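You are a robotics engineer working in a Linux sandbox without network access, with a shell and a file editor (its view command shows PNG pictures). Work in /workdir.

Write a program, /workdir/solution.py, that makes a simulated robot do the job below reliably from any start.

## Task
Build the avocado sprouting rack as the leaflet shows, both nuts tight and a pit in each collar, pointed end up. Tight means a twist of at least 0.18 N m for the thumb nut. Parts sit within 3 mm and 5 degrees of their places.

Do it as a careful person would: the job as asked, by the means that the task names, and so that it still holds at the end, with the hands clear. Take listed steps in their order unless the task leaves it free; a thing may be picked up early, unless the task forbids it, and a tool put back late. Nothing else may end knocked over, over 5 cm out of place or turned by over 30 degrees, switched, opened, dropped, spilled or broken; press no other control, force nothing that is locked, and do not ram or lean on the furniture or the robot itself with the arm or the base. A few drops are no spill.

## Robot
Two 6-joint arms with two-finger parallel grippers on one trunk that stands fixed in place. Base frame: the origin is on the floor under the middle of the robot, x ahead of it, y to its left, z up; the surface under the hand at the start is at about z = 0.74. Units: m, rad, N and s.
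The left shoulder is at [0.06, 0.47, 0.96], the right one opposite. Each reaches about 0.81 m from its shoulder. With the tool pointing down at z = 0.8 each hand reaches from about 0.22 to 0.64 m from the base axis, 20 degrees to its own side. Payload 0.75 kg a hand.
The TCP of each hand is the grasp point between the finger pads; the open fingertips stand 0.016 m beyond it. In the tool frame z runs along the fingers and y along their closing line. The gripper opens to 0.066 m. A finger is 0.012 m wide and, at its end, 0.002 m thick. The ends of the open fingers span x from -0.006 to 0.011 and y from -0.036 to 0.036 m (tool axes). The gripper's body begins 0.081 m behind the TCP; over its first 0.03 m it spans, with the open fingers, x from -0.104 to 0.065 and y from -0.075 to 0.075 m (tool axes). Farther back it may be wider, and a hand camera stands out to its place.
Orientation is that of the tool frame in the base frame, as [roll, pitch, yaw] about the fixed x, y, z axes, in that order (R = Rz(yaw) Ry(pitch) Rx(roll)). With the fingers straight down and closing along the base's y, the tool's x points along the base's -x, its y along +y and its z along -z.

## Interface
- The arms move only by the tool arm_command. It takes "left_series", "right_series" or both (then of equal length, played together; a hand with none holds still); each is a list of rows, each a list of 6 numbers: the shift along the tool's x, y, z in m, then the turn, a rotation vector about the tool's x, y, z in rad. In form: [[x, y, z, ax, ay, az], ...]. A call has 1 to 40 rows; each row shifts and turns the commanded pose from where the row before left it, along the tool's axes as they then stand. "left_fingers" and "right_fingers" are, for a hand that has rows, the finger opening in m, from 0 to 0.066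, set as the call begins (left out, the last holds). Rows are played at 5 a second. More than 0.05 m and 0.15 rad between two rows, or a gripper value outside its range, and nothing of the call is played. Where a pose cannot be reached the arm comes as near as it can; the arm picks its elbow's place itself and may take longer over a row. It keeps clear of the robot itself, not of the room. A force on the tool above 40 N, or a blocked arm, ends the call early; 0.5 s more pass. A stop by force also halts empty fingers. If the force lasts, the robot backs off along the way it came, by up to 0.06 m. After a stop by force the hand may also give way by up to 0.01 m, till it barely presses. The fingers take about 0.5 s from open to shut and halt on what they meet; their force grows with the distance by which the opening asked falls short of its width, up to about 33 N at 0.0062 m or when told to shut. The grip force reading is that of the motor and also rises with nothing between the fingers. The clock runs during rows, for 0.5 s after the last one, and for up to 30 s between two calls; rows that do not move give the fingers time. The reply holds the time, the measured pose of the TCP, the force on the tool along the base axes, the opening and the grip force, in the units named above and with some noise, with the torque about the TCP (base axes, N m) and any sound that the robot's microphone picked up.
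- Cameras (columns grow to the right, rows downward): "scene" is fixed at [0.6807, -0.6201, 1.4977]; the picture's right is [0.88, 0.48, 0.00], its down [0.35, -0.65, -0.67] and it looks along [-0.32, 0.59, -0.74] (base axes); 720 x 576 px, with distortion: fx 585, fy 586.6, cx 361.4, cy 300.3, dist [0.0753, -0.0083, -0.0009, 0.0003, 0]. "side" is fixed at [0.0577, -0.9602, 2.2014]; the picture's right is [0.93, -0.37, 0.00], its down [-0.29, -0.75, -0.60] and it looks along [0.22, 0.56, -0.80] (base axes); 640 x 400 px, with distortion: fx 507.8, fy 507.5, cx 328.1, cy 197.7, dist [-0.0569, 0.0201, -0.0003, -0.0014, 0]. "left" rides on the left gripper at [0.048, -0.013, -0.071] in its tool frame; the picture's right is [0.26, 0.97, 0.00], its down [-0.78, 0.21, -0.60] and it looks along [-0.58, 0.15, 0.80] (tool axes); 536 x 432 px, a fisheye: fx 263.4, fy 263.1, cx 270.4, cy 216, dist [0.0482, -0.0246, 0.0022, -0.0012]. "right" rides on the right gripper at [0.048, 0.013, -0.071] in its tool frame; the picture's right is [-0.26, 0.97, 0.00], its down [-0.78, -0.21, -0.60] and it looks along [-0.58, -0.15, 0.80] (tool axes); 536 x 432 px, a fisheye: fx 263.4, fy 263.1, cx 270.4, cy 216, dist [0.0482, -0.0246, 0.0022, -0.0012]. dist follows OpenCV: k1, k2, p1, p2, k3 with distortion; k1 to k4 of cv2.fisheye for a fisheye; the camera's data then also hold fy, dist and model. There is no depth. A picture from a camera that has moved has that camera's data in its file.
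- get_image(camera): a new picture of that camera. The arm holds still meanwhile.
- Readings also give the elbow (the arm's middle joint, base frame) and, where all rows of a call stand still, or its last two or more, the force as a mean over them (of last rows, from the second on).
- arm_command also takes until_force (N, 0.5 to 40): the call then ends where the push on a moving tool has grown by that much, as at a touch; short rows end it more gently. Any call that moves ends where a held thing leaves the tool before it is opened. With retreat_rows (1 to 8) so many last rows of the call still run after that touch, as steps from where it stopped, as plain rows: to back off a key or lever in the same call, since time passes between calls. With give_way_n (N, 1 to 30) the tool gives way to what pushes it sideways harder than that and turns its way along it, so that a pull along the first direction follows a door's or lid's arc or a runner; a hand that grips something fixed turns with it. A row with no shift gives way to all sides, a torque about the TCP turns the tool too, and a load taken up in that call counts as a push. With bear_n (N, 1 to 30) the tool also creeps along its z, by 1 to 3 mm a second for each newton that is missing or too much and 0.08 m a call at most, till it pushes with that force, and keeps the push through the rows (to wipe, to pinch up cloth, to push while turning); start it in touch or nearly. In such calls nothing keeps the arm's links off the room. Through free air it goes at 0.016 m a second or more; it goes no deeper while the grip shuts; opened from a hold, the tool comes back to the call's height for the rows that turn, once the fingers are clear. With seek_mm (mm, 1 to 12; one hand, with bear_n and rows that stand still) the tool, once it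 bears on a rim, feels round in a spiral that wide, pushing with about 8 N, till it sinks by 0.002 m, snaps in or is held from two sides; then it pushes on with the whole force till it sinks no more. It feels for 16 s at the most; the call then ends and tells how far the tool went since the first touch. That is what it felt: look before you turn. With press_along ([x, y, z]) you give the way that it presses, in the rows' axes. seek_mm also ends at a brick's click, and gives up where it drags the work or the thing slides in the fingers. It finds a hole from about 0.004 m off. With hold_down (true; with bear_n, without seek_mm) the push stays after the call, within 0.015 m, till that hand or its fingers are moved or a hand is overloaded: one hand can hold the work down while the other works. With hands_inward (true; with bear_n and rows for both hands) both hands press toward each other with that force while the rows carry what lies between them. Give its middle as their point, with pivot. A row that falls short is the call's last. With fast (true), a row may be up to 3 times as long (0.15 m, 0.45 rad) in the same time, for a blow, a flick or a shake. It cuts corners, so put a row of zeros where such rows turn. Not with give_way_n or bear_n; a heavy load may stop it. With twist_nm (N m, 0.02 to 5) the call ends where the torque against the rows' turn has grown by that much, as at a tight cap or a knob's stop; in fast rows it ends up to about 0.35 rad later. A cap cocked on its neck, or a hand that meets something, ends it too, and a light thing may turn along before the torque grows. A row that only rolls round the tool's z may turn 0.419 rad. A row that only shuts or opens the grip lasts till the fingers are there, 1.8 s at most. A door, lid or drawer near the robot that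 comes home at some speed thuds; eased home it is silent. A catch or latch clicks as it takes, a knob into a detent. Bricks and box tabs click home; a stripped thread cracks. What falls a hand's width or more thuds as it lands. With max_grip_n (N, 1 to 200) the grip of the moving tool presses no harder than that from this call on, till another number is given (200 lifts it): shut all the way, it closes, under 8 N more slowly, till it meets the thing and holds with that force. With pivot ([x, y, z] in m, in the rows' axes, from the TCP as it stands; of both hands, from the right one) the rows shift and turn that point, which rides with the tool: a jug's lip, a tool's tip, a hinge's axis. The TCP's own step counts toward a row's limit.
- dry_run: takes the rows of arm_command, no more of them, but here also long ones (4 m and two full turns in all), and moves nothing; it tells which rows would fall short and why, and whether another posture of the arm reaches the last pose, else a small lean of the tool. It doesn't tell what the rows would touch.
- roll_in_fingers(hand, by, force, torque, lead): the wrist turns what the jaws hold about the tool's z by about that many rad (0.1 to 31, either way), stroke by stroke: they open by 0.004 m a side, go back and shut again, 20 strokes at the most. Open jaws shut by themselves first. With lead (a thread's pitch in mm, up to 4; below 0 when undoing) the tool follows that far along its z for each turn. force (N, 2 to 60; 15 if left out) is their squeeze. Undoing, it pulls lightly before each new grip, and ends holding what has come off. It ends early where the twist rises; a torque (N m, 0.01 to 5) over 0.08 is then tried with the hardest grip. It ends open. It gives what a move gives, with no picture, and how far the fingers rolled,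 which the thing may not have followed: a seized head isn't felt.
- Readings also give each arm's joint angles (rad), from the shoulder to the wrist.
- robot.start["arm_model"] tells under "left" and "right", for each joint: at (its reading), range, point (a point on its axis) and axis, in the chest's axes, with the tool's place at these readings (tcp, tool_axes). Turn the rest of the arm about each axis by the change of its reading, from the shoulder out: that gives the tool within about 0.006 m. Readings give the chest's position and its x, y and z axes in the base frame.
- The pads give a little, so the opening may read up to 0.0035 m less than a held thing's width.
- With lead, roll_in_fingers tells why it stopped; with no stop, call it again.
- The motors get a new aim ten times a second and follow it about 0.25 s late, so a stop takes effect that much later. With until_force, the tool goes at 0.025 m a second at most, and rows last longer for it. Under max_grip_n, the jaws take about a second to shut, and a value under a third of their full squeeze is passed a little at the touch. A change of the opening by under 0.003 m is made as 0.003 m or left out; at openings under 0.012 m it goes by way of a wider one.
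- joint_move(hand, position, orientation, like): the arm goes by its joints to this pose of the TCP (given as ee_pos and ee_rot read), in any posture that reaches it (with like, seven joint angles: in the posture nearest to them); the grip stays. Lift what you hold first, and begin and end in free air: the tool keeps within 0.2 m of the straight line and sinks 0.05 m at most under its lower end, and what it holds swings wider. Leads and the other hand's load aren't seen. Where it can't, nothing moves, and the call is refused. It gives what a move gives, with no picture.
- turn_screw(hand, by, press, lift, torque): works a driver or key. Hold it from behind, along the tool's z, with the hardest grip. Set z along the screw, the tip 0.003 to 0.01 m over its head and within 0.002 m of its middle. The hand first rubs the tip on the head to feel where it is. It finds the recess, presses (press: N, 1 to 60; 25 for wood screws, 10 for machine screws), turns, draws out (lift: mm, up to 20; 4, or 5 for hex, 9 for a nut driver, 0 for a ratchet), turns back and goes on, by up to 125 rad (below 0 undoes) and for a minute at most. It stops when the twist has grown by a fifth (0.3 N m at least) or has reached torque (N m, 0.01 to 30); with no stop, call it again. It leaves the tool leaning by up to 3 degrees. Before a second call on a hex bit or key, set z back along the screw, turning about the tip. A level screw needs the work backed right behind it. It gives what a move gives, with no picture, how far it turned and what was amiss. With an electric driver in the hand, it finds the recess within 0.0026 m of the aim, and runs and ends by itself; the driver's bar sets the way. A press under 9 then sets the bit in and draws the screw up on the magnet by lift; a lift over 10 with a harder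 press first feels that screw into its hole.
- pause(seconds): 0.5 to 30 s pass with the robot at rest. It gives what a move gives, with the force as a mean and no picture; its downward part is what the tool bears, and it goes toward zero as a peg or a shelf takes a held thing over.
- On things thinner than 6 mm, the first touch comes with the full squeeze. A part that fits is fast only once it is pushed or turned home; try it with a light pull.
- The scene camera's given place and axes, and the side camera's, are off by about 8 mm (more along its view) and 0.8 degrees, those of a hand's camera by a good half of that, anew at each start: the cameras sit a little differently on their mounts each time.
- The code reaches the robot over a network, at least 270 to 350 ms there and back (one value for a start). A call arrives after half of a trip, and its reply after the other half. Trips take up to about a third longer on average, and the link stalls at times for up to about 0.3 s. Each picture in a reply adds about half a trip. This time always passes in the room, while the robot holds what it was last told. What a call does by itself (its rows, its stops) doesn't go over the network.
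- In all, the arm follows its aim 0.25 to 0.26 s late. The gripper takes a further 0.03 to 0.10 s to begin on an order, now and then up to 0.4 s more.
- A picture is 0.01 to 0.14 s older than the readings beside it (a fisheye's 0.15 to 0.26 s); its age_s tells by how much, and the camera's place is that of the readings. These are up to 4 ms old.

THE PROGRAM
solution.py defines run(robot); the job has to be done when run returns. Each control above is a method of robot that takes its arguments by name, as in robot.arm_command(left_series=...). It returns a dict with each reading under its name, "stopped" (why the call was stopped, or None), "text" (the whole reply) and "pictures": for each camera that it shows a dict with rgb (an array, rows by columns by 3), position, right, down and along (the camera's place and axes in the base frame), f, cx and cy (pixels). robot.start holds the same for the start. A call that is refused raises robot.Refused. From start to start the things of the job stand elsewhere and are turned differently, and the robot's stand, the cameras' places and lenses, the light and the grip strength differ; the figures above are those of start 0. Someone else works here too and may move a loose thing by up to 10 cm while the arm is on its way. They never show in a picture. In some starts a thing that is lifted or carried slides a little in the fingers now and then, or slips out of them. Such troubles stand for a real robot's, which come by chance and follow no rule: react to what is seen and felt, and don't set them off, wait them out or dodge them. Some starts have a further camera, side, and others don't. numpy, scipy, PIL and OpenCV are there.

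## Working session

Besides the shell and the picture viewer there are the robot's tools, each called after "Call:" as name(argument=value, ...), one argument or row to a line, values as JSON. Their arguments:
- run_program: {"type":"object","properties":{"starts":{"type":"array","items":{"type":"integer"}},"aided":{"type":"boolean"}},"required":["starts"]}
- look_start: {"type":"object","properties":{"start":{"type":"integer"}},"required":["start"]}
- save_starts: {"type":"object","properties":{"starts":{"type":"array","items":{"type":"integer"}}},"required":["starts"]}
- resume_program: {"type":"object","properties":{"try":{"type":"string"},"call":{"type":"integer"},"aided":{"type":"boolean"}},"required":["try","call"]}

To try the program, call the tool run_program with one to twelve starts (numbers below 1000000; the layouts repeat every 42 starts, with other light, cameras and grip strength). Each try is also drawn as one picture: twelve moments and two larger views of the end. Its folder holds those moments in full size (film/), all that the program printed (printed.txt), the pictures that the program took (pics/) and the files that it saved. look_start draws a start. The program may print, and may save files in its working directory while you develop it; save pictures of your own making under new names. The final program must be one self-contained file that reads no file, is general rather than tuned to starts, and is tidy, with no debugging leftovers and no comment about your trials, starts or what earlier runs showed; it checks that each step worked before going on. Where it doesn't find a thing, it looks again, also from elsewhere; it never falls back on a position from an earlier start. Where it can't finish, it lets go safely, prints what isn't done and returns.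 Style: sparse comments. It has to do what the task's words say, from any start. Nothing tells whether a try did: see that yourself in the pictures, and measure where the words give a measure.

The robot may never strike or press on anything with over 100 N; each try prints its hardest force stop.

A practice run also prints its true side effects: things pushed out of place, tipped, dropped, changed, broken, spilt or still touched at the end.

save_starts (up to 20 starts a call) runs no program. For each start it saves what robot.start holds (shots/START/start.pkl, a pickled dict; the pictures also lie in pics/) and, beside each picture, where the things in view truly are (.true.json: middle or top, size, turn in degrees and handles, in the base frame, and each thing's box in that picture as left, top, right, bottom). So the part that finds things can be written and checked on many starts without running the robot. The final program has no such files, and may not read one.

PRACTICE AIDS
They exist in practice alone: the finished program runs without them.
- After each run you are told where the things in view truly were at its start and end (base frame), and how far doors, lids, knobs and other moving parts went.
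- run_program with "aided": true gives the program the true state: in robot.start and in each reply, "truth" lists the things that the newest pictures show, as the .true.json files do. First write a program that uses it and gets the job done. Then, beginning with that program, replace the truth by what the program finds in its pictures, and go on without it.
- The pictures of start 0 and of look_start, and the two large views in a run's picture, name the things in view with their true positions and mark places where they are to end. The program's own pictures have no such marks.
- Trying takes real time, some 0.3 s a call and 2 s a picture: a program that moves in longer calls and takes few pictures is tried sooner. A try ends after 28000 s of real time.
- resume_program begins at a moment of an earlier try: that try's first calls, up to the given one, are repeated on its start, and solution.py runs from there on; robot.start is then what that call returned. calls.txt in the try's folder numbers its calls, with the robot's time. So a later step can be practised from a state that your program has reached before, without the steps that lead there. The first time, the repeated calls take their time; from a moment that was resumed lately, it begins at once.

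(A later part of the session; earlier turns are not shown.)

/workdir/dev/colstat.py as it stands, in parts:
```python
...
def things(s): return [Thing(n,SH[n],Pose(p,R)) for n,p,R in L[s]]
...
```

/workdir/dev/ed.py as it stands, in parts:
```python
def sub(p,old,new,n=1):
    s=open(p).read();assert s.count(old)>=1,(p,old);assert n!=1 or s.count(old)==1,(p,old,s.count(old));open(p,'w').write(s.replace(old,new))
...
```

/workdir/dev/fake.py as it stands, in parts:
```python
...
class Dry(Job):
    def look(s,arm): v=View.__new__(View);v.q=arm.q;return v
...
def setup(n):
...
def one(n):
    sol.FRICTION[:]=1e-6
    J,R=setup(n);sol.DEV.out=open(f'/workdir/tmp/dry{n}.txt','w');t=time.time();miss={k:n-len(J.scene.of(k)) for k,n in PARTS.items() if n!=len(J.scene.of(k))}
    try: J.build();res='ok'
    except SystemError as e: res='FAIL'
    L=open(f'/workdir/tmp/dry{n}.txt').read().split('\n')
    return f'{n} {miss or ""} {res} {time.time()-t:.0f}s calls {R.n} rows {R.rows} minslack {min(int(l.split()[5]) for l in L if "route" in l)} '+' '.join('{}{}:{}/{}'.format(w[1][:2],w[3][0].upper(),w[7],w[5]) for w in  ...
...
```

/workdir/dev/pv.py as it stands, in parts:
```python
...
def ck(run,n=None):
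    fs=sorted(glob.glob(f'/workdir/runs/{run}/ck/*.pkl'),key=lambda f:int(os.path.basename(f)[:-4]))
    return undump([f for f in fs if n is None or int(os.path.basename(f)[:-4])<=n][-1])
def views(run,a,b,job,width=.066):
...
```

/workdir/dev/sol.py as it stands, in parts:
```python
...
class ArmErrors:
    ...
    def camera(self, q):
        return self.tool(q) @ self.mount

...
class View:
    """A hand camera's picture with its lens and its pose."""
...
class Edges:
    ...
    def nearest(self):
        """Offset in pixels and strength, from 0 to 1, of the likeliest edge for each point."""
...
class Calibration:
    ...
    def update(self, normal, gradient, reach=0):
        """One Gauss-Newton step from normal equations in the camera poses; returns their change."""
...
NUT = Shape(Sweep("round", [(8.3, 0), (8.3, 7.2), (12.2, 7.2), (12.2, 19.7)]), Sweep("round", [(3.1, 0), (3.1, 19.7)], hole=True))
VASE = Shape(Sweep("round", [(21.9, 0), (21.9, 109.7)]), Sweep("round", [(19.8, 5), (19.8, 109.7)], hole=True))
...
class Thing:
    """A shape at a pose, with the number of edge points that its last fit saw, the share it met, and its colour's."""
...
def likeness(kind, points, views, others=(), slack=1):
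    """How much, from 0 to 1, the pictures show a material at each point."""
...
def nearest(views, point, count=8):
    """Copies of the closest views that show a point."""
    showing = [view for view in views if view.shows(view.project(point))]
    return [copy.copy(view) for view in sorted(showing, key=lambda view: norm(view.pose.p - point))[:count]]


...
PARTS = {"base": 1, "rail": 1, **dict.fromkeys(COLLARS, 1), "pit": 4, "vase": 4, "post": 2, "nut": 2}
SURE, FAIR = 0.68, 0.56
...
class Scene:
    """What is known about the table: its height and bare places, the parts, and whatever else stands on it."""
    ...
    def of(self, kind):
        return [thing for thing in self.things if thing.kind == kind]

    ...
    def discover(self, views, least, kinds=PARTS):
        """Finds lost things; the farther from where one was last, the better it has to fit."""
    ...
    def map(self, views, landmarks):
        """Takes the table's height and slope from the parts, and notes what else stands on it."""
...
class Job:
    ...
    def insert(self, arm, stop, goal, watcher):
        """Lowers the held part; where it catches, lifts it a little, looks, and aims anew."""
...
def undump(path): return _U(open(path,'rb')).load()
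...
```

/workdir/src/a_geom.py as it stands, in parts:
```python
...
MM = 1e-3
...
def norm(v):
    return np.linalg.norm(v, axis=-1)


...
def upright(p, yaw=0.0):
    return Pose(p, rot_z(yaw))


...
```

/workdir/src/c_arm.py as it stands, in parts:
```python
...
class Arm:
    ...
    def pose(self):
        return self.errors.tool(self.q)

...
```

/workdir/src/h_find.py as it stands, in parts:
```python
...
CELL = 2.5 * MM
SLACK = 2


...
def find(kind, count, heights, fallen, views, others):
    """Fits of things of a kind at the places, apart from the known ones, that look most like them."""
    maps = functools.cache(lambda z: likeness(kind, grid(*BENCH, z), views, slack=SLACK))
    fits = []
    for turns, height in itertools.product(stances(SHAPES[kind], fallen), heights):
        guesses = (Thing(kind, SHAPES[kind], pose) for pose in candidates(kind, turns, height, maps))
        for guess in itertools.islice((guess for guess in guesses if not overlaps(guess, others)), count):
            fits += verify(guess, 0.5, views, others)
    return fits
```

```bash
cd /workdir; cat dev/fake.py dev/hooks.py dev/t_job.py dev/build.py dev/pv.py dev/ed.py dev/brief.sh
```

```text
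"""kinematic dry run of the whole job on truth layouts"""
from offl import *
import sol,json
from colstat import SH
KIND={'slate':'base','walnut':'rail','rack':'post','glass':'vase','avocado':'pit'}
class Fake:
    Refused=Exception
    def __init__(s,start): s.start=start;s.last=dict(start);s.n=0;s.rows=0;s.pose={h:tool_reading(start,h) for h in SIDE}
    def arm_command(s,**k):
        s.n+=1;r=s.last=dict(s.last)
        for h in SIDE:
            if h+'_series' not in k: continue
            a=s.job.arms[h];s.rows+=len(k[h+'_series']);q=a.order+a.sag(a.order)-np.clip(a.lead,-FRICTION,FRICTION)*0;T=forward(h,q)
            if (abs(q[[0,3,5]])>3).any() or q[1]>1.215 or q[2]<.3 or not .08<q[4]<2.15: say('LIMIT',q)
            r[h+'_ee_pos']=T.p;r[h+'_ee_rot']=Rotation.from_matrix(T.R).as_euler('xyz');g=SIDE[h];r[h+'_joint angles']=[g*q[0],q[1],0,q[2],g*q[3],q[4],g*q[5]]
            if h+'_fingers' in k: r[h+'_grip_width']=k[h+'_fingers'] or s.job.width
        r['stopped']=None;r['left_torque']=r['right_torque']=[0,0,0]
        if 'twist_nm' in k:
            s.tw=getattr(s,'tw',0)+1
            if s.tw%3!=1: r['stopped']='torque grew'
        return r
class Dry(Job):
    def look(s,arm): v=View.__new__(View);v.q=arm.q;return v
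    def grip(s,arm,thing,hold,force): s.width=span(thing.shape,hold);Job.grip(s,arm,thing,hold,force)
    def recover(s,t): raise SystemError
def setup(n):
    rng=np.random.default_rng(n);jit=n>=20;n%=20
    st=pickle.load(open(f'/workdir/shots/{n}/start.pkl','rb'));R=Fake(st);J=R.job=Dry(R);S=J.scene
    for t in json.load(open(f'/workdir/shots/{n}/pics/000_scene.true.json'))['things']+sum((json.load(open(f'/workdir/shots/{n}/pics/000_{c}.true.json'))['things'] for c in SIDE),[]):
        k=t['name'].split()[0];k=KIND.get(k,k)
        if k in SH and all(norm(u.pose.p[:2]-t['centre'][:2])>.01 for u in S.things): S.things.append(Thing(k,SH[k],upright([*t['centre'][:2],t['foot_top_z'][0]],t['yaw']*DEG)))
    for t in S.of('post'): S.things.append(Thing('nut',NUT,upright([*(t.pose@[0,-.07,0])[:2],.744])))
    if jit:
        b,r=S.of('base')[0],S.of('rail')[0];d=np.r_[rng.uniform(-.01,.02),rng.uniform(-.02,.02),0]
        for k in range(99):
            B=Pose(b.pose.p+d,rot_z(rng.uniform(-102,-80)*DEG));Rr=Pose(r.pose.p+d+np.r_[rng.uniform(-.015,.015),rng.uniform(-.02,.02),0],rot_z(rng.uniform(-108,-75)*DEG))
            if BASE.distance(B.inv@(Rr@RAIL.hull)).min()>.02: b.pose,r.pose=B,Rr;break
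        for t in S.things:
            if t not in (b,r): t.pose=t.pose.shifted(d*[.5,1,1])
    a,b=(p.pose for p in S.of('post'));S.things.append(Thing('holder',HOLDER,upright((a.p+b.p)/2,np.arctan2(*(b.p-a.p)[1::-1]))))
    base=S.of('base')[0].pose;G=grid(*BENCH,TABLE);edge=min(base.p[0]-.15,.32)
    S.bare=np.maximum(np.minimum(G[...,0]-edge,.17-abs(G[...,1]-base.p[1])),0)
    S.fit=lambda roots,v:[t.__dict__.update(seen=100,support=1) for t in roots];S.lost=[];S.align=lambda v:v
    for a in J.arms.values(): a.move(tool_pose([*a.pose.p[:2],1.02],0));J.park(a)
    return J,R
def one(n):
    sol.FRICTION[:]=1e-6
    J,R=setup(n);sol.DEV.out=open(f'/workdir/tmp/dry{n}.txt','w');t=time.time();miss={k:n-len(J.scene.of(k)) for k,n in PARTS.items() if n!=len(J.scene.of(k))}
    try: J.build();res='ok'
    except SystemError as e: res='FAIL'
    L=open(f'/workdir/tmp/dry{n}.txt').read().split('\n')
    return f'{n} {miss or ""} {res} {time.time()-t:.0f}s calls {R.n} rows {R.rows} minslack {min(int(l.split()[5]) for l in L if "route" in l)} '+' '.join('{}{}:{}/{}'.format(w[1][:2],w[3][0].upper(),w[7],w[5]) for w in (l.split() for l in L if l.startswith('pick')))+' '+' | '.join(l.replace('tighten by ','') for l in L if l.startswith(('tighten','TROUBLE','LIMIT')))
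if __name__=='__main__':
    from multiprocessing import Pool
    for r in Pool(2).imap(one,list(map(int,sys.argv[1:])) or range(20)): print(r,flush=True)
import pickle,os,time,sys,traceback
np.set_printoptions(precision=4,suppress=True,linewidth=200)
class DEV: out=None;robot=None;n=0;t0=time.time();last=None;truths=[]
def say(*a):
    if DEV.out: print(*a,file=DEV.out,flush=True)
class Recorder:
    def __init__(s,robot,n=0):
        s._r=robot; s.start=robot.start; s.Refused=robot.Refused; s.n=n; s.f=open('calls.log','w')
    def __getattr__(s,n):
        def f(**k):
            r=getattr(s._r,n)(**k); s.n+=1
            if n=='get_image' and r.get('truth'): DEV.truths=(DEV.truths+[r['truth']])[-4:]
            if n!='get_image': print(s.n,n,{a:(len(b) if 'series' in a else b) for a,b in k.items()},'|',' '.join(l for l in r['text'].split('\n') if not l.startswith(('chest','left_elbow','right_elbow')) and 'allow a turn' not in l),file=s.f,flush=True)
            extra=[l for l in r['text'].split('\n') if n!='get_image' and not l.startswith(('chest','left_','right_','t:','stops so far')) and 'allow a turn' not in l]
            if r.get('stopped') or extra: say(f'   [#{s.n} {n}]',r.get('stopped'),extra)
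            return r
        return f
def _names(): return {k:v for k,v in globals().items() if isinstance(v,Shape) or (isinstance(v,type) and v.__module__==Pose.__module__)}
class _P(pickle.Pickler):
    def persistent_id(s,o):
        if isinstance(o,Recorder): return 'robot'
        if isinstance(o,Gripper): return 'gripper'
        if isinstance(o,(Shape,type)):
            for k,v in _names().items():
                if v is o: return k
class _U(pickle.Unpickler):
    def persistent_load(s,k): return DEV.robot if k=='robot' else gripper(66) if k=='gripper' else globals()[k]
def dump(o,path):
    with open(path,'wb') as f:_P(f).dump(o)
def undump(path): return _U(open(path,'rb')).load()
def checkpoint(job):
    if not DEV.robot: return
    os.makedirs('ck',exist_ok=True);dump(job,f'ck/{DEV.robot.n}.pkl');say(f'--- checkpoint {DEV.robot.n} t={job.rig.last["t"]} real={time.time()-DEV.t0:.0f}')
def overlay(v,things,others,size=400,gamma=.7,centre=None,radius=None):
    t=things[-1];c=t.middle if centre is None else centre;r=radius or norm(t.shape.box[1]-t.shape.box[0])/2+.008
    uv=v.project(c+r*np.r_[np.eye(3),-np.eye(3)])
    lo=np.maximum(uv.min(0),0);hi=np.minimum(uv.max(0),[536,432]);c=(lo+hi)/2;s=size/max((hi-lo).max(),20)
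    A=np.float32([[s,0,size/2-s*c[0]],[0,s,size/2-s*c[1]]])
    im=cv2.warpAffine((255*(v.rgb/255)**gamma).astype(np.uint8),A,(size,size),flags=cv2.INTER_CUBIC)
    for t in things:
        o=t.outline(v,others)
        if len(o[0])==0: continue
        e=t.edges(v,o,3);off,st=e.nearest()
        for p,g in zip((e.at-c)*s+size/2,st*np.exp(-off**2)): cv2.circle(im,(int(round(p[0])),int(round(p[1]))),1,(0,255,0) if g>.4 else (255,0,60),-1)
    return im
def show(roots,before,views,things):
    if not DEV.robot: return
    n=DEV.robot.n;os.makedirs('ov',exist_ok=True)
    r=lambda v:' '.join(f'{x:.1f}' for x in v)
    say(f'      fit#{n}',' | '.join(f'{t.kind} {t.support:.2f}/{t.seen}/{t.tint:.2f} [{r((t.middle-before[t]@t.shape.box.mean(0))/MM)}] [{r(t.pose.minus(before[t])[3:]/DEG)}]' for t in roots))
    cv2.imwrite(f'ov/{n}.jpg',np.hstack([overlay(v,list(roots),things) for v in views[:4]])[...,::-1])
    W=[copy.copy(v) for v in views]
    for v in W: v.rgb=v.rgb.astype(np.uint8)
    dump((roots,before,W,things),f'ov/{n}.pkl')
_send=Arm.send
def _logged(s,orders,*a,**k):
    q0,o0=s.q,s.order;r=_send(s,orders,*a,**k)
    if DEV.robot:
        with open('servo.log','a') as f: print(DEV.robot.n,int(s.hand=='left'),len(orders),int(s.held is not None),sys._getframe(1).f_code.co_name,*(f'{x:.5f}' for x in np.r_[q0,o0,orders[max(len(orders)-4,0)],s.order,s.q]),file=f)
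    return r
Arm.send=_logged
WORD={'base':'base','rail':'rail','post':'post','nut':'nut','vase':'vase','pit':'avocado','red':'red','blue':'blue','white':'white','yellow':'yellow'}
def true_of(thing):
    for T in DEV.truths[::-1]:
        T=T['things'] if isinstance(T,dict) else T
        c=[t for t in T if WORD[thing.kind] in t['name'] and norm(np.array(t['centre'])-thing.middle)<.03]
        if c: return min(c,key=lambda t:norm(np.array(t['centre'])-thing.middle))
def report(label,thing,stop):
    rel=stop.pose.inv@thing.pose;off=(stop.pose.inv@thing.middle-thing.shape.box.mean(0))/MM;t=true_of(thing);more=''
    if t:
        more=f"true tilt {t['tilt']} z {t['centre'][2]}"
        for s in stop.supports:
            u=true_of(s)
            if u and s.shape in (VASE,COLLAR): more+=f" off {np.round(1e3*(np.array(t['centre'])-u['centre'])[:2])} its tilt {u['tilt']}"
    say(label,thing.kind,'off',off.round(1),f'lean {rel.lean/DEG:.1f}',(rel.R[:2,2]/DEG).round(1),'holds' if not stop.supports or stop.holds(thing) else 'ASKEW',more)
def verdict(job):
    T={}
    for c in ('left','right','scene'):
        r=job.rig.call('get_image',camera=c).get('truth') or []
        for t in (r['things'] if isinstance(r,dict) else r): T[t['name'],tuple(np.round(t['centre'],2))]=t
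    T=list(T.values());B=[t for t in T if 'base' in t['name']];R=[t for t in T if 'rail' in t['name']]
    if not B: return
    b=upright(B[0]['centre'],B[0]['yaw']*DEG);rows=[]
    for t in sorted(T,key=lambda t:(t['name'].split()[-1],-t['centre'][1])):
        p=(b.inv@np.array(t['centre']))/MM;x=min([*SLOTS,*SOCKETS,0],key=lambda x:abs(x-p[0]))
        rows.append(f"{t['name'].split()[-1][:3]}{x}:{p[0]-x:.0f},{p[1]:.0f},z{t['centre'][2]*1e3:.0f},t{t['tilt']}")
    say('VERDICT',' '.join(rows))
def begin(robot):
    DEV.out=open('out.txt','w');DEV.t0=time.time()
    if robot.start['t']>0:
        tr,n=open('/workdir/dev/resume.txt').read().split();DEV.robot=Recorder(robot,int(n));job=undump(f'/workdir/runs/{tr}/ck/{n}.pkl');job.rig.last={**job.rig.last,**robot.start};job.troubles=0
    else: DEV.robot=Recorder(robot);job=Job(DEV.robot)
    return job
def run(robot):
    job=begin(robot)
    try: job.build()
    except Exception: say(traceback.format_exc());print(traceback.format_exc()[-100:])
    try: job.wind_up();verdict(job)
    except Exception: say(traceback.format_exc());print(traceback.format_exc()[-100:])
    say('END',job.rig.last['t'],round(time.time()-DEV.t0),round(time.process_time()))
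"""build.py [devfile]: src/*.py + dev/hooks.py + tail -> solution.py; `build.py final` strips the dev lines"""
import glob,sys
s=''.join(open(f).read() for f in sorted(glob.glob('/workdir/src/*.py'))).rstrip()+'\n'
hooks=open('/workdir/dev/hooks.py').read()
open('/workdir/dev/sol.py','w').write(s+'\n\n'+hooks)
if sys.argv[1:]==['final']: s=''.join(l for l in s.splitlines(True) if not l.rstrip().endswith('# dev'))
else: s+='\n\n'+hooks+''.join('\n\n'+open(f).read() for f in (sys.argv[1:] or ['/workdir/dev/t_job.py']))
open('/workdir/solution.py','w').write(s)
"""views of a run from its pics folder"""
from offl import *
import sol,glob,json,os
def ck(run,n=None):
    fs=sorted(glob.glob(f'/workdir/runs/{run}/ck/*.pkl'),key=lambda f:int(os.path.basename(f)[:-4]))
    return undump([f for f in fs if n is None or int(os.path.basename(f)[:-4])<=n][-1])
def views(run,a,b,job,width=.066):
    d=f'/workdir/runs/{run}'
    calls=[int(l.split()[0]) for l in open(d+'/calls.txt') if 'get_image' in l]
    files=sorted((f for f in glob.glob(d+'/pics/*.png') if not os.path.basename(f).startswith('000_')),key=lambda f:int(os.path.basename(f).split('_')[0]))
    assert len(calls)==len(files),(len(calls),len(files))
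    V=[]
    for n,f in zip(calls,files):
        if a<=n<=b:
            hand=f[:-4].split('_')[-1]
            if hand not in SIDE: continue
            p=json.load(open(f[:-4]+'.json'));p['rgb']=cv2.imread(f)[...,::-1];arm=job.arms[hand]
            job.rig.last[hand+'_grip_width']=width
            v=View(p,arm);v.q=inverse(hand,camera_reading(p)@arm.errors.nominal_mount.inv);v.pose=arm.errors.camera(v.q);v.n=n
            v.blocked=Thing('hand',gripper(66),Pose([0,0,5]));V.append(v)
    return V
def sub(p,old,new,n=1):
    s=open(p).read();assert s.count(old)>=1,(p,old);assert n!=1 or s.count(old)==1,(p,old,s.count(old));open(p,'w').write(s.replace(old,new))
def between(p,a,b,new):
    s=open(p).read();i=s.index(a);j=s.index(b,i) if b else len(s);open(p,'w').write(s[:i]+new+s[j:])
#!/bin/bash
# brief.sh run [from] [to]
awk -v a=${2:-0} -v b=${3:-99999} '/--- checkpoint/{on=($3>=a && $3<b)} on' /workdir/runs/$1*/out.txt | grep -v "settled\|route\|align\|^  File\|^    [~^]\|shut" | cut -c1-${W:-190}
```

```bash
cd /workdir; cat dev/offl.py; python3 - <<'E'
import sys; sys.path.insert(0,'dev')
from ed import *
p='dev/fake.py'
sub(p,"    def look(s,arm): v=View.__new__(View);v.q=arm.q;return v\n","    def look(s,arm): v=View.__new__(View);v.q=arm.q;v.pose=arm.errors.camera(arm.q);return v\n")
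sub(p,"    S.fit=lambda roots,v:[t.__dict__.update(seen=100,support=1) for t in roots];S.lost=[];S.align=lambda v:v\n",
"""    b=S.of('base')[0];S.things.remove(b);S.base.pose=S.home=b.pose;S.things.append(S.base)
    def locate(t,roots,v,sup=()):
        for u in (t,*sup): u.__dict__.update(seen=100,support=1)
        if t.shape is NUT and t.seat: t.pose=t.seat.pose
        return True
    S.locate=locate;S.lost=[];S.review=lambda *a:None
    if mod: mod(S,rng)
""")
sub(p,"def setup(n):","def setup(n,mod=None):")
sub(p,"def one(n):","def one(n,mod=None):")
sub(p,"J,R=setup(n);","J,R=setup(n,mod);")
E
python3 dev/build.py; cd dev; OMP_NUM_THREADS=1 timeout 550 python3 fake.py 0 1
```

```text
from sol import *
import pickle,time,sys
from util import mont,dots
np.set_printoptions(precision=2,suppress=True,linewidth=180)
def load(run):
    log=pickle.load(open(f'/workdir/runs/{run}/log.pkl','rb'))
    class R_: start=log[0][2]
    rig=Rig(R_);V=[]
    for n,k,r in log:
        if 'left_ee_pos' in r: rig.last=r
        if n=='get_image' and k['camera'] in SIDE: V.append(View(r['pictures'][k['camera']],rig.arms[k['camera']]))
    return rig,V,log[0][2].get('truth')
def crude_masks(V):
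    for h in SIDE:
        W=[v for v in V if v.hand==h and v.width>.064]
        m=(np.percentile([v.rgb.max(2) for v in W[:16]],85,axis=0)>60).astype(np.uint8)
        for v in W: v.free=cv2.erode(m,np.ones((5,5),np.uint8))
def calibrated(run):
    rig,V,truth=load(run)
    S=[v for h in SIDE for v in [v for v in V if v.hand==h and v.width>.064][:16]]
    c=Calibration(S,{h:a.errors for h,a in rig.arms.items()})
    for v in V:
        if v not in S: v.pose=rig.arms[v.hand].errors.camera(v.q);v.mask(rig.arms[v.hand].errors.mount)
    return rig,V,truth,c
def unview(d):
    v=View.__new__(View);v.__dict__.update(d);v.pose=Pose(*d['pose']);v.rgb=np.float32(v.rgb);v.blocked=Thing('hand',gripper(66),Pose([0,0,5]));return v
0  ok 40s calls 404 rows 4281 minslack -1 poR:0/4.1 poL:0/0.1 poR:0/0.0 raR:25/7.1 nuR:40/3.7 nuR:0/0.0 vaR:30/1.8 vaR:20/0.7 vaR:10/0.2 vaR:0/0.0 yeL:0/0.0 blL:10/0.3 whL:25/1.1 reL:35/3.2 piL:10/2.5 piL:25/4.0 piL:0/1.7 piL:40/6.0 left tilt 0 arc 260 | right tilt 0 arc 260
1  ok 51s calls 434 rows 4606 minslack -1 poR:25/3.3 poR:0/0.0 raR:10/5.1 nuR:25/1.4 nuR:0/0.1 vaR:20/0.7 vaR:10/0.2 vaR:0/0.0 vaR:0/0.0 yeL:10/0.2 blL:25/1.2 whL:35/2.9 reL:20/5.9 reR:20/1.0 piL:25/4.0 piL:10/6.1 piR:0/1.9 piL:10/2.5 piL:10/6.1 piR:0/1.9 left tilt 0 arc 260 | right tilt 0 arc 260
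```

```bash
cd /workdir/dev; OMP_NUM_THREADS=1 timeout 575 python3 fake.py $(seq 2 19) 2>&1 | cut -c1-420
```

```text
2  ok 37s calls 426 rows 4556 minslack -1 poR:10/4.4 poL:10/0.2 poR:10/0.4 raL:25/6.8 nuR:10/5.2 nuL:10/0.6 nuR:10/0.2 vaR:10/4.3 vaL:10/0.2 vaR:45/4.0 vaR:30/2.1 vaR:20/0.8 yeL:0/0.0 blL:10/0.3 whL:20/0.7 reL:30/1.8 piL:0/2.4 piL:20/3.4 piL:0/1.7 piL:30/4.7 left tilt 0 arc 260 | right tilt 0 arc 260
3  ok 40s calls 475 rows 5045 minslack -1 poR:0/5.0 poL:20/1.0 poR:0/0.0 raR:30/8.4 nuR:40/3.4 nuR:0/0.0 vaR:30/1.9 vaR:20/0.7 vaR:10/0.2 vaR:10/0.2 yeL:25/1.1 blL:35/2.6 whL:35/7.8 whR:10/0.2 reL:10/4.7 reR:10/0.4 piL:35/5.6 piL:10/6.7 piR:10/2.5 piL:20/4.0 piL:25/7.2 piR:0/1.8 left tilt 10 arc 140 | right tilt 0 arc 260
4  ok 39s calls 444 rows 4747 minslack 0 poR:10/4.4 poL:10/0.2 poR:0/0.0 raR:35/8.7 nuR:10/5.3 nuL:10/0.6 nuR:0/0.0 vaR:40/4.7 vaR:30/1.6 vaR:20/0.7 vaR:10/0.2 yeL:10/0.4 blL:25/1.2 whL:35/2.7 reL:0/5.3 reR:20/1.1 piL:25/4.0 piL:35/5.7 piL:10/2.8 piL:20/6.6 piR:0/1.8 left tilt 0 arc 260 | right tilt 0 arc 260
5  ok 45s calls 417 rows 4403 minslack 0 poR:0/4.2 poL:10/0.2 poR:0/0.0 raL:20/5.9 nuR:0/4.6 nuL:0/0.2 nuR:0/0.0 vaR:40/2.9 vaR:25/1.1 vaR:10/0.3 vaR:0/0.0 yeL:0/0.0 blL:0/0.0 whL:20/0.7 reL:30/1.7 piL:0/1.8 piL:10/3.2 piL:0/1.7 piL:30/4.6 left tilt 0 arc 260 | right tilt 0 arc 260
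6  ok 52s calls 420 rows 4424 minslack 0 poR:0/4.1 poL:0/0.0 poR:0/0.0 raL:20/5.8 nuR:0/4.6 nuL:0/0.2 nuR:0/0.0 vaR:40/3.0 vaR:25/1.1 vaR:10/0.2 vaR:0/0.0 yeL:0/0.0 blL:0/0.1 whL:20/0.7 reL:25/1.4 piL:0/1.9 piL:10/3.1 piL:0/1.7 piL:25/4.2 left tilt 0 arc 260 | right tilt 0 arc 260
7  ok 47s calls 431 rows 4642 minslack -1 poR:0/4.3 poL:10/0.3 poR:0/0.0 raR:10/8.1 nuR:40/3.6 nuR:0/0.0 vaR:30/2.0 vaR:20/0.7 vaR:10/0.2 vaR:0/0.0 yeL:10/0.2 blL:20/0.8 whL:30/2.3 reL:20/6.1 reR:20/0.9 piL:20/3.4 piL:30/5.2 piL:0/2.4 piL:20/6.7 piR:0/1.9 left tilt 0 arc 260 | right tilt 0 arc 260
8  ok 30s calls 513 rows 5265 minslack -1 poR:40/4.9 poR:0/0.0 raR:30/7.6 nuR:30/1.8 nuR:0/0.0 vaR:25/1.1 vaR:20/0.7 vaR:10/0.2 vaR:10/0.2 yeL:30/2.4 blL:10/4.8 blR:10/0.4 whL:40/10.2 whR:0/0.1 reL:10/4.9 reR:10/0.3 piL:10/6.8 piR:10/2.6 piL:20/6.7 piR:0/1.9 piL:30/5.1 piL:25/7.8 piR:0/1.8 left tilt 20 arc 100 | right tilt 0 arc 260
9  ok 42s calls 431 rows 4626 minslack -3 poR:0/4.4 poL:10/0.4 poR:0/0.0 raR:25/7.7 nuR:40/4.0 nuR:0/0.0 vaR:35/2.2 vaR:20/0.8 vaR:10/0.2 vaR:0/0.0 yeL:10/0.2 blL:20/0.8 whL:30/2.0 reL:25/6.1 reR:20/0.8 piL:20/3.5 piL:30/5.1 piL:0/2.4 piL:20/6.8 piR:0/2.1 left tilt 0 arc 260 | right tilt 0 arc 260
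10  ok 36s calls 417 rows 4451 minslack -1 poR:10/4.2 poL:0/0.0 poR:0/0.0 raR:20/6.1 nuR:0/4.7 nuL:0/0.4 nuR:0/0.1 vaR:35/2.3 vaR:20/0.7 vaR:10/0.2 vaR:0/0.0 yeL:0/0.1 blL:10/0.4 whL:25/1.1 reL:35/2.6 piL:10/2.7 piL:20/4.0 piL:0/1.9 piL:35/5.7 left tilt 0 arc 260 | right tilt 0 arc 260
11  ok 34s calls 431 rows 4548 minslack 0 poR:10/4.4 poL:10/0.2 poR:0/0.0 raR:30/7.6 nuR:30/2.0 nuR:0/0.0 vaR:25/1.1 vaR:20/0.7 vaR:10/0.2 vaR:0/0.0 yeL:20/0.7 blL:30/1.7 whL:40/5.0 reL:20/6.3 reR:25/1.3 piL:30/4.7 piL:45/7.5 piL:10/3.2 piL:20/7.4 piR:0/2.0 left tilt 0 arc 260 | right tilt 0 arc 260
12  ok 30s calls 489 rows 5117 minslack 1 poR:25/3.0 poR:0/0.0 raR:10/5.5 nuR:25/1.3 nuR:0/0.0 vaR:20/0.7 vaR:10/0.2 vaR:0/0.0 vaR:0/0.0 yeL:30/1.6 blR:35/3.1 whL:25/6.2 whR:10/0.2 reL:10/4.6 reR:10/0.2 piL:10/6.5 piR:0/2.3 piL:10/6.4 piR:0/2.2 piL:30/4.6 piL:20/6.7 piR:0/1.8 left tilt 20 arc 110 | right tilt 0 arc 260
13  ok 43s calls 406 rows 4339 minslack 0 poR:0/4.1 poL:0/0.0 poR:0/0.0 raR:20/6.6 nuR:35/3.5 nuR:0/0.1 vaR:30/1.7 vaR:20/0.7 vaR:10/0.2 vaR:0/0.0 yeL:0/0.0 blL:10/0.3 whL:20/0.8 reL:35/2.8 piL:10/2.5 piL:20/3.7 piL:0/1.7 piL:35/5.5 left tilt 0 arc 260 | right tilt 0 arc 260
14  ok 27s calls 445 rows 4666 minslack 0 poR:10/4.5 poL:10/0.2 poR:0/0.0 raR:30/8.1 nuR:10/5.3 nuL:10/0.6 nuR:0/0.0 vaR:40/3.6 vaR:30/1.7 vaR:20/0.7 vaR:10/0.2 yeL:20/0.7 blL:25/1.5 whL:35/4.2 reL:10/4.7 reR:10/0.4 piL:25/4.3 piL:40/6.4 piL:10/3.3 piL:10/6.7 piR:10/2.5 left tilt 0 arc 260 | right tilt 0 arc 260
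15  ok 30s calls 500 rows 5213 minslack -1 poR:0/6.3 poL:30/2.3 poR:10/0.2 raR:28/10.5 nuR:45/4.7 nuR:0/0.1 vaR:40/3.0 vaR:30/1.6 vaR:20/0.8 vaR:20/0.7 yeL:30/2.3 blL:45/5.8 whL:30/7.5 whR:20/0.8 reL:10/4.7 reR:10/0.4 piL:45/7.8 piL:10/7.6 piR:20/3.3 piL:35/5.3 piL:10/6.7 piR:10/2.5 left tilt 25 arc 100 | right tilt 0 arc 260
16  ok 41s calls 443 rows 4624 minslack 1 poR:10/4.6 poL:10/0.4 poR:0/0.0 raR:25/7.2 nuR:35/3.3 nuR:0/0.0 vaR:30/1.8 vaR:20/0.7 vaR:10/0.2 vaR:0/0.0 yeL:20/0.7 blL:30/2.1 whL:40/6.0 reL:10/5.3 reR:20/1.1 piL:30/5.1 piL:10/6.7 piR:10/2.5 piL:20/3.5 piL:20/6.6 piR:0/1.8 left tilt 0 arc 260 | right tilt 0 arc 260
17  ok 42s calls 428 rows 4558 minslack -1 poR:10/4.5 poL:10/0.2 poR:10/0.2 raL:20/8.5 nuR:10/5.3 nuL:10/0.6 nuR:0/0.0 vaR:10/4.3 vaL:0/0.1 vaR:35/2.2 vaR:25/1.1 vaR:10/0.6 yeL:0/0.0 blL:10/0.2 whL:20/0.9 reL:35/2.9 piL:10/2.4 piL:20/3.6 piL:0/1.7 piL:35/5.6 left tilt 0 arc 260 | right tilt 0 arc 260
18  ok 59s calls 417 rows 4369 minslack 0 poR:0/4.1 poL:0/0.1 poR:0/0.0 raL:20/6.7 nuR:0/4.8 nuL:0/0.4 nuR:0/0.0 vaR:40/2.9 vaR:25/1.1 vaR:10/0.3 vaR:0/0.0 yeL:0/0.0 blL:0/0.0 whL:10/0.2 reL:25/1.2 piL:0/1.7 piL:10/2.5 piL:0/1.7 piL:25/4.0 left tilt 0 arc 260 | right tilt 0 arc 260
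19  ok 39s calls 479 rows 5060 minslack 0 poR:45/5.6 poR:0/0.0 raR:30/7.8 nuR:35/2.5 nuR:0/0.0 vaR:30/1.5 vaR:20/0.7 vaR:10/0.2 vaR:10/0.2 yeL:30/1.8 blL:40/4.6 whL:35/8.4 whR:10/0.2 reL:10/4.7 reR:10/0.4 piL:45/7.0 piL:20/6.8 piR:0/2.0 piL:30/4.8 piL:25/7.7 piR:0/1.8 left tilt 25 arc 120 | right tilt 0 arc 260
```

```bash
cd /workdir/dev; cat > f1.py <<'E'
from pv import *
def one(s):
    run=f'029_start{s}';job=ck(run,70);old=[t for t in job.scene.things if t.kind in PARTS]
    V=views(run,0,68,job)
    S=Scene();t=time.time();S.discover(V,SURE);t=time.time()-t
    out=f'{s} views {len(V)} {t:.0f}s lost {[t.kind for t in S.lost]} '
    for t in S.things:
        d=min(norm(o.middle-t.middle) for o in old if o.kind==t.kind)
        out+=f'{t.kind[:2]}:{t.support:.2f}/{t.tint:.2f}'+(f'!!{d/MM:.0f}' if d>1.5*MM else '')+' '
    return out
if __name__=='__main__':
    from multiprocessing import Pool
    for r in Pool(2).imap(one,list(map(int,sys.argv[1:])) or range(12)): print(r,flush=True)
E
OMP_NUM_THREADS=1 timeout 575 python3 f1.py
```

```text
0 views 32 30s lost [] ba:0.74/0.95 ra:0.89/0.88 ye:0.74/0.86 bl:0.76/0.91 wh:0.75/0.94 re:0.76/0.94 pi:0.94/0.92 pi:0.93/0.90 pi:0.92/0.90 pi:0.91/0.90 va:0.65/0.89 va:0.64/0.84 va:0.64/0.85 va:0.64/0.85 po:0.59/0.76 po:0.53/0.92 nu:0.71/0.88 nu:0.70/0.79 
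1 views 32 33s lost [] ba:0.72/0.93 ra:0.90/0.87 ye:0.74/0.83 bl:0.79/0.85 wh:0.61/0.85 re:0.76/0.90 pi:0.88/0.88 pi:0.88/0.88 pi:0.87/0.85 pi:0.86/0.78 va:0.69/0.83 va:0.69/0.82 va:0.63/0.86 va:0.63/0.83 po:0.67/0.87 po:0.62/0.87 nu:0.76/0.73 nu:0.73/0.81 
2 views 32 30s lost ['vase', 'vase', 'vase'] ba:0.71/0.95 ra:0.90/0.88 ye:0.74/0.92 bl:0.76/0.91 wh:0.76/0.94 re:0.73/0.95 pi:0.94/0.90 pi:0.92/0.89 pi:0.91/0.89 pi:0.89/0.92 va:0.66/0.82 po:0.65/0.90 po:0.64/0.87 nu:0.76/0.77 nu:0.73/0.85 
3 views 32 26s lost ['vase'] ba:0.72/0.96 ra:0.92/0.87 ye:0.75/0.90 bl:0.75/0.90 wh:0.77/0.95 re:0.75/0.92 pi:0.91/0.90 pi:0.91/0.77 pi:0.91/0.86 pi:0.88/0.92 va:0.69/0.83 va:0.66/0.84 va:0.65/0.84 po:0.63/0.81 po:0.63/0.93 nu:0.73/0.76 nu:0.72/0.73 
4 views 32 26s lost ['vase'] ba:0.71/0.95 ra:0.91/0.86 ye:0.75/0.90 bl:0.76/0.89 wh:0.74/0.94 re:0.74/0.91 pi:0.88/0.90 pi:0.87/0.88 pi:0.87/0.90 pi:0.85/0.90 va:0.69/0.80 va:0.68/0.80 va:0.68/0.83 po:0.66/0.77 po:0.64/0.90 nu:0.79/0.77 nu:0.74/0.60 
5 views 32 31s lost [] ba:0.70/0.94 ra:0.87/0.90 ye:0.75/0.82 bl:0.78/0.87 wh:0.79/0.96 re:0.77/0.92 pi:0.92/0.91 pi:0.92/0.91 pi:0.91/0.93 pi:0.89/0.92 va:0.65/0.84 va:0.63/0.83 va:0.63/0.83 va:0.61/0.85 po:0.63/0.74 po:0.56/0.87 nu:0.73/0.78 nu:0.70/0.74 
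6 views 32 33s lost ['vase', 'vase', 'vase'] ba:0.70/0.94 ra:0.87/0.91 ye:0.76/0.86 bl:0.76/0.85 wh:0.77/0.96 re:0.76/0.90 pi:0.87/0.91 pi:0.86/0.86 pi:0.86/0.91 pi:0.82/0.85 va:0.65/0.79 po:0.64/0.78 po:0.64/0.75 nu:0.73/0.77 nu:0.70/0.77 
7 views 32 34s lost ['vase'] ba:0.72/0.96 ra:0.90/0.88 ye:0.73/0.91 bl:0.74/0.89 wh:0.75/0.95 re:0.73/0.94 pi:0.90/0.91 pi:0.89/0.90 pi:0.88/0.92 pi:0.87/0.91!!2 va:0.70/0.82 va:0.70/0.84 va:0.69/0.84 po:0.66/0.88 po:0.63/0.82 nu:0.76/0.62 nu:0.75/0.74 
8 views 32 29s lost ['vase', 'vase'] ba:0.70/0.95 ra:0.91/0.88 ye:0.72/0.93 bl:0.74/0.89 wh:0.73/0.91 re:0.72/0.95 pi:0.92/0.90 pi:0.90/0.89 pi:0.88/0.87 pi:0.88/0.89 va:0.74/0.82 va:0.65/0.83 po:0.68/0.69 po:0.67/0.95 nu:0.73/0.87 nu:0.73/0.76 
9 views 32 33s lost ['vase'] ba:0.71/0.95 ra:0.89/0.87 ye:0.67/0.83 bl:0.71/0.85 wh:0.67/0.95 re:0.71/0.92 pi:0.87/0.91 pi:0.86/0.88 pi:0.85/0.91 pi:0.82/0.87 va:0.70/0.82 va:0.68/0.83 va:0.68/0.83 po:0.67/0.73 po:0.62/0.90 nu:0.77/0.80 nu:0.75/0.74 
10 views 32 32s lost [] ba:0.73/0.96 ra:0.88/0.86 ye:0.72/0.85 bl:0.78/0.88 wh:0.70/0.96 re:0.77/0.93 pi:0.94/0.87 pi:0.94/0.89 pi:0.93/0.87 pi:0.88/0.90 va:0.64/0.88 va:0.63/0.87 va:0.63/0.90 va:0.63/0.88 po:0.60/0.77 po:0.57/0.88 nu:0.71/0.89 nu:0.70/0.84 
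11 views 32 34s lost [] ba:0.72/0.95 ra:0.90/0.86 ye:0.74/0.88 bl:0.77/0.88 wh:0.75/0.93 re:0.75/0.93 pi:0.93/0.92 pi:0.91/0.91 pi:0.91/0.92 pi:0.91/0.90 va:0.68/0.83 va:0.65/0.82 va:0.64/0.86 va:0.62/0.84 po:0.62/0.88 po:0.60/0.91 nu:0.71/0.69 nu:0.68/0.73 
```

```bash
cd /workdir/dev; cat z2.py; cat > f2.py <<'E'
from pv import *
from z2 import loadfit
import re
def tint2(thing,views,others,slack):
    shares = likeness(thing.kind, thing.pose @ thing.shape.inside, views, [t for t in others if t is not thing], slack)
    return np.sort(shares)[len(shares) // 2:].mean()
for s in (3,5,7,11):
    run=f'029_start{s}';rows={}
    for l in open(f'/workdir/runs/{run}/out.txt'):
        m=re.match(r'\s+fit#(\d+) (.*)',l)
        if m and 'vase' in l and os.path.exists(f'/workdir/runs/{run}/ov/{m[1]}.pkl'):
            roots,before,V,things=undump(f'/workdir/runs/{run}/ov/{m[1]}.pkl')
            for v in V: v.rgb=np.float32(v.rgb)
            for t in roots:
                if t.kind=='vase':
                    key=(len(V),t is list(roots)[-1])
                    rows.setdefault(key,[]).append([t.support]+[tint2(t,V,things,k) for k in (1,1.4,2)])
    for k,r in rows.items(): print(s,k,len(r),'min',np.min(r,0),'med',np.median(r,0))
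    job=ck(run,70);V=views(run,0,68,job);v=job.scene.of('vase')[0]
    for p in ([.33,0],[.33,-.2],[.33,.1],[.5,-.25],[.42,-.3]):
        t=Thing('vase',VASE,upright([*p,v.pose.p[2]]));print('   empty',p,np.array([tint2(t,nearest(V,t.middle,2),[],k) for k in (1,1.4,2)]))
E
OMP_NUM_THREADS=1 timeout 575 python3 f2.py
```

```text
from offl import *
import sol,glob,os
def loadfit(run,n):
    roots,before,W,things=undump(f'/workdir/runs/{run}/ov/{n}.pkl')
    for v in W: v.rgb=v.rgb.astype(np.float32)
    return roots,before,W,things
if __name__=='__main__':
  for run in sys.argv[1:]:
    for n in sorted(int(os.path.basename(f)[:-4]) for f in glob.glob(f'/workdir/runs/{run}/ov/*.pkl')):
        roots,before,W,things=loadfit(run,n)
        if len(W)!=2 or W[0].hand==W[1].hand: continue
        job=undump(sorted(glob.glob(f'/workdir/runs/{run}/ck/*.pkl'))[0])
        t=list(roots)[-1];out=[]
        big=[x for x in things if x.kind=='base' or x.kind=='rail' and x.seat]
        for v in W:
            v.pose=job.arms[v.hand].errors.camera(v.q)
        keep={x:x.pose for x in big}
        for v in W:
            for x in big:
                x.pose=keep[x];root=spread(3,.4);search(x,[v],root,things);refine({x:root},[v],things)
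                c=keep[x].inv@t.pose.p
                out.append(f'{x.kind[0]} {x.support:.2f}/{x.seen:3d} '+' '.join(f'{a:4.1f}' for a in (x.pose@c-t.pose.p)/MM));x.pose=keep[x]
        print(n,t.kind,' | '.join(out))
3 (1, True) 4 min [0.63 0.34 0.55 0.72] med [0.64 0.43 0.62 0.77]
3 (2, True) 16 min [0.55 0.34 0.52 0.7 ] med [0.63 0.42 0.61 0.76]
3 (2, False) 21 min [0.   0.02 0.1  0.17] med [0.57 0.12 0.21 0.31]
   empty [0.33, 0] [0.02 0.1  0.28]
   empty [0.33, -0.2] [0.02 0.09 0.27]
   empty [0.33, 0.1] [0.02 0.11 0.3 ]
   empty [0.5, -0.25] [0.06 0.22 0.46]
   empty [0.42, -0.3] [0.07 0.24 0.47]
5 (1, True) 4 min [0.53 0.37 0.57 0.73] med [0.61 0.49 0.67 0.79]
5 (2, True) 38 min [0.45 0.18 0.39 0.59] med [0.52 0.4  0.59 0.74]
5 (2, False) 37 min [0.46 0.09 0.14 0.2 ] med [0.56 0.15 0.3  0.44]
   empty [0.33, 0] [0.05 0.19 0.41]
   empty [0.33, -0.2] [0.08 0.25 0.48]
   empty [0.33, 0.1] [0.06 0.21 0.45]
   empty [0.5, -0.25] [0.32 0.46 0.63]
   empty [0.42, -0.3] [0.12 0.29 0.51]
7 (1, True) 4 min [0.6  0.34 0.55 0.72] med [0.64 0.51 0.68 0.8 ]
7 (2, True) 36 min [0.42 0.2  0.38 0.55] med [0.55 0.34 0.55 0.72]
7 (2, False) 18 min [0.47 0.03 0.06 0.11] med [0.57 0.14 0.28 0.44]
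   empty [0.33, 0] [0.   0.03 0.16]
   empty [0.33, -0.2] [0.02 0.1  0.28]
   empty [0.33, 0.1] [0.02 0.09 0.26]
   empty [0.5, -0.25] [0.34 0.45 0.59]
   empty [0.42, -0.3] [0.05 0.19 0.43]
11 (1, True) 4 min [0.63 0.34 0.56 0.73] med [0.65 0.39 0.59 0.75]
11 (2, True) 24 min [0.54 0.31 0.51 0.69] med [0.56 0.41 0.6  0.75]
11 (2, False) 28 min [0.   0.02 0.06 0.14] med [0.56 0.12 0.23 0.32]
   empty [0.33, 0] [0.   0.01 0.08]
   empty [0.33, -0.2] [0.   0.01 0.09]
   empty [0.33, 0.1] [0.05 0.19 0.41]
   empty [0.5, -0.25] [0.05 0.2  0.43]
   empty [0.42, -0.3] [0.07 0.23 0.47]
```

```bash
cd /workdir; python3 - <<'E'
import sys; sys.path.insert(0,'dev')
from ed import *
sub('src/h_find.py',"SLACK = 2\n","")
sub('src/h_find.py',"views, slack=SLACK))",'views, slack=1 if kind == "vase" else 2))')
E
python3 dev/build.py; cd dev; OMP_NUM_THREADS=1 timeout 575 python3 f1.py | sed 's/ba:.*va:0/ va:0/' | cut -c1-200
```

```text
0 views 32 27s lost []  va:0.63/0.85 po:0.59/0.76 po:0.53/0.92 nu:0.71/0.88 nu:0.70/0.79 
1 views 32 28s lost []  va:0.63/0.86 po:0.67/0.87 po:0.62/0.87 nu:0.76/0.73 nu:0.73/0.81 
2 views 32 23s lost []  va:0.63/0.85 po:0.65/0.90 po:0.64/0.87 nu:0.76/0.77 nu:0.73/0.85 
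3 views 32 22s lost []  va:0.65/0.84 po:0.63/0.81 po:0.63/0.93 nu:0.73/0.76 nu:0.72/0.73 
4 views 32 29s lost []  va:0.68/0.83 po:0.66/0.77 po:0.64/0.90 nu:0.79/0.77 nu:0.74/0.60 
5 views 32 30s lost []  va:0.61/0.85 po:0.63/0.74 po:0.56/0.87 nu:0.73/0.78 nu:0.70/0.74 
6 views 32 27s lost []  va:0.65/0.79 po:0.64/0.78 po:0.64/0.75 nu:0.73/0.77 nu:0.70/0.77 
7 views 32 26s lost []  va:0.65/0.83 po:0.66/0.88 po:0.63/0.82 nu:0.76/0.62 nu:0.75/0.74 
8 views 32 29s lost []  va:0.65/0.83 po:0.68/0.69 po:0.67/0.95 nu:0.73/0.87 nu:0.73/0.76 
9 views 32 27s lost []  va:0.69/0.84 po:0.67/0.73 po:0.62/0.90 nu:0.77/0.80 nu:0.75/0.74 
10 views 32 27s lost []  va:0.63/0.88 po:0.60/0.77 po:0.57/0.88 nu:0.71/0.89 nu:0.70/0.84 
11 views 32 31s lost []  va:0.62/0.84 po:0.62/0.88 po:0.60/0.91 nu:0.71/0.69 nu:0.68/0.73 
```

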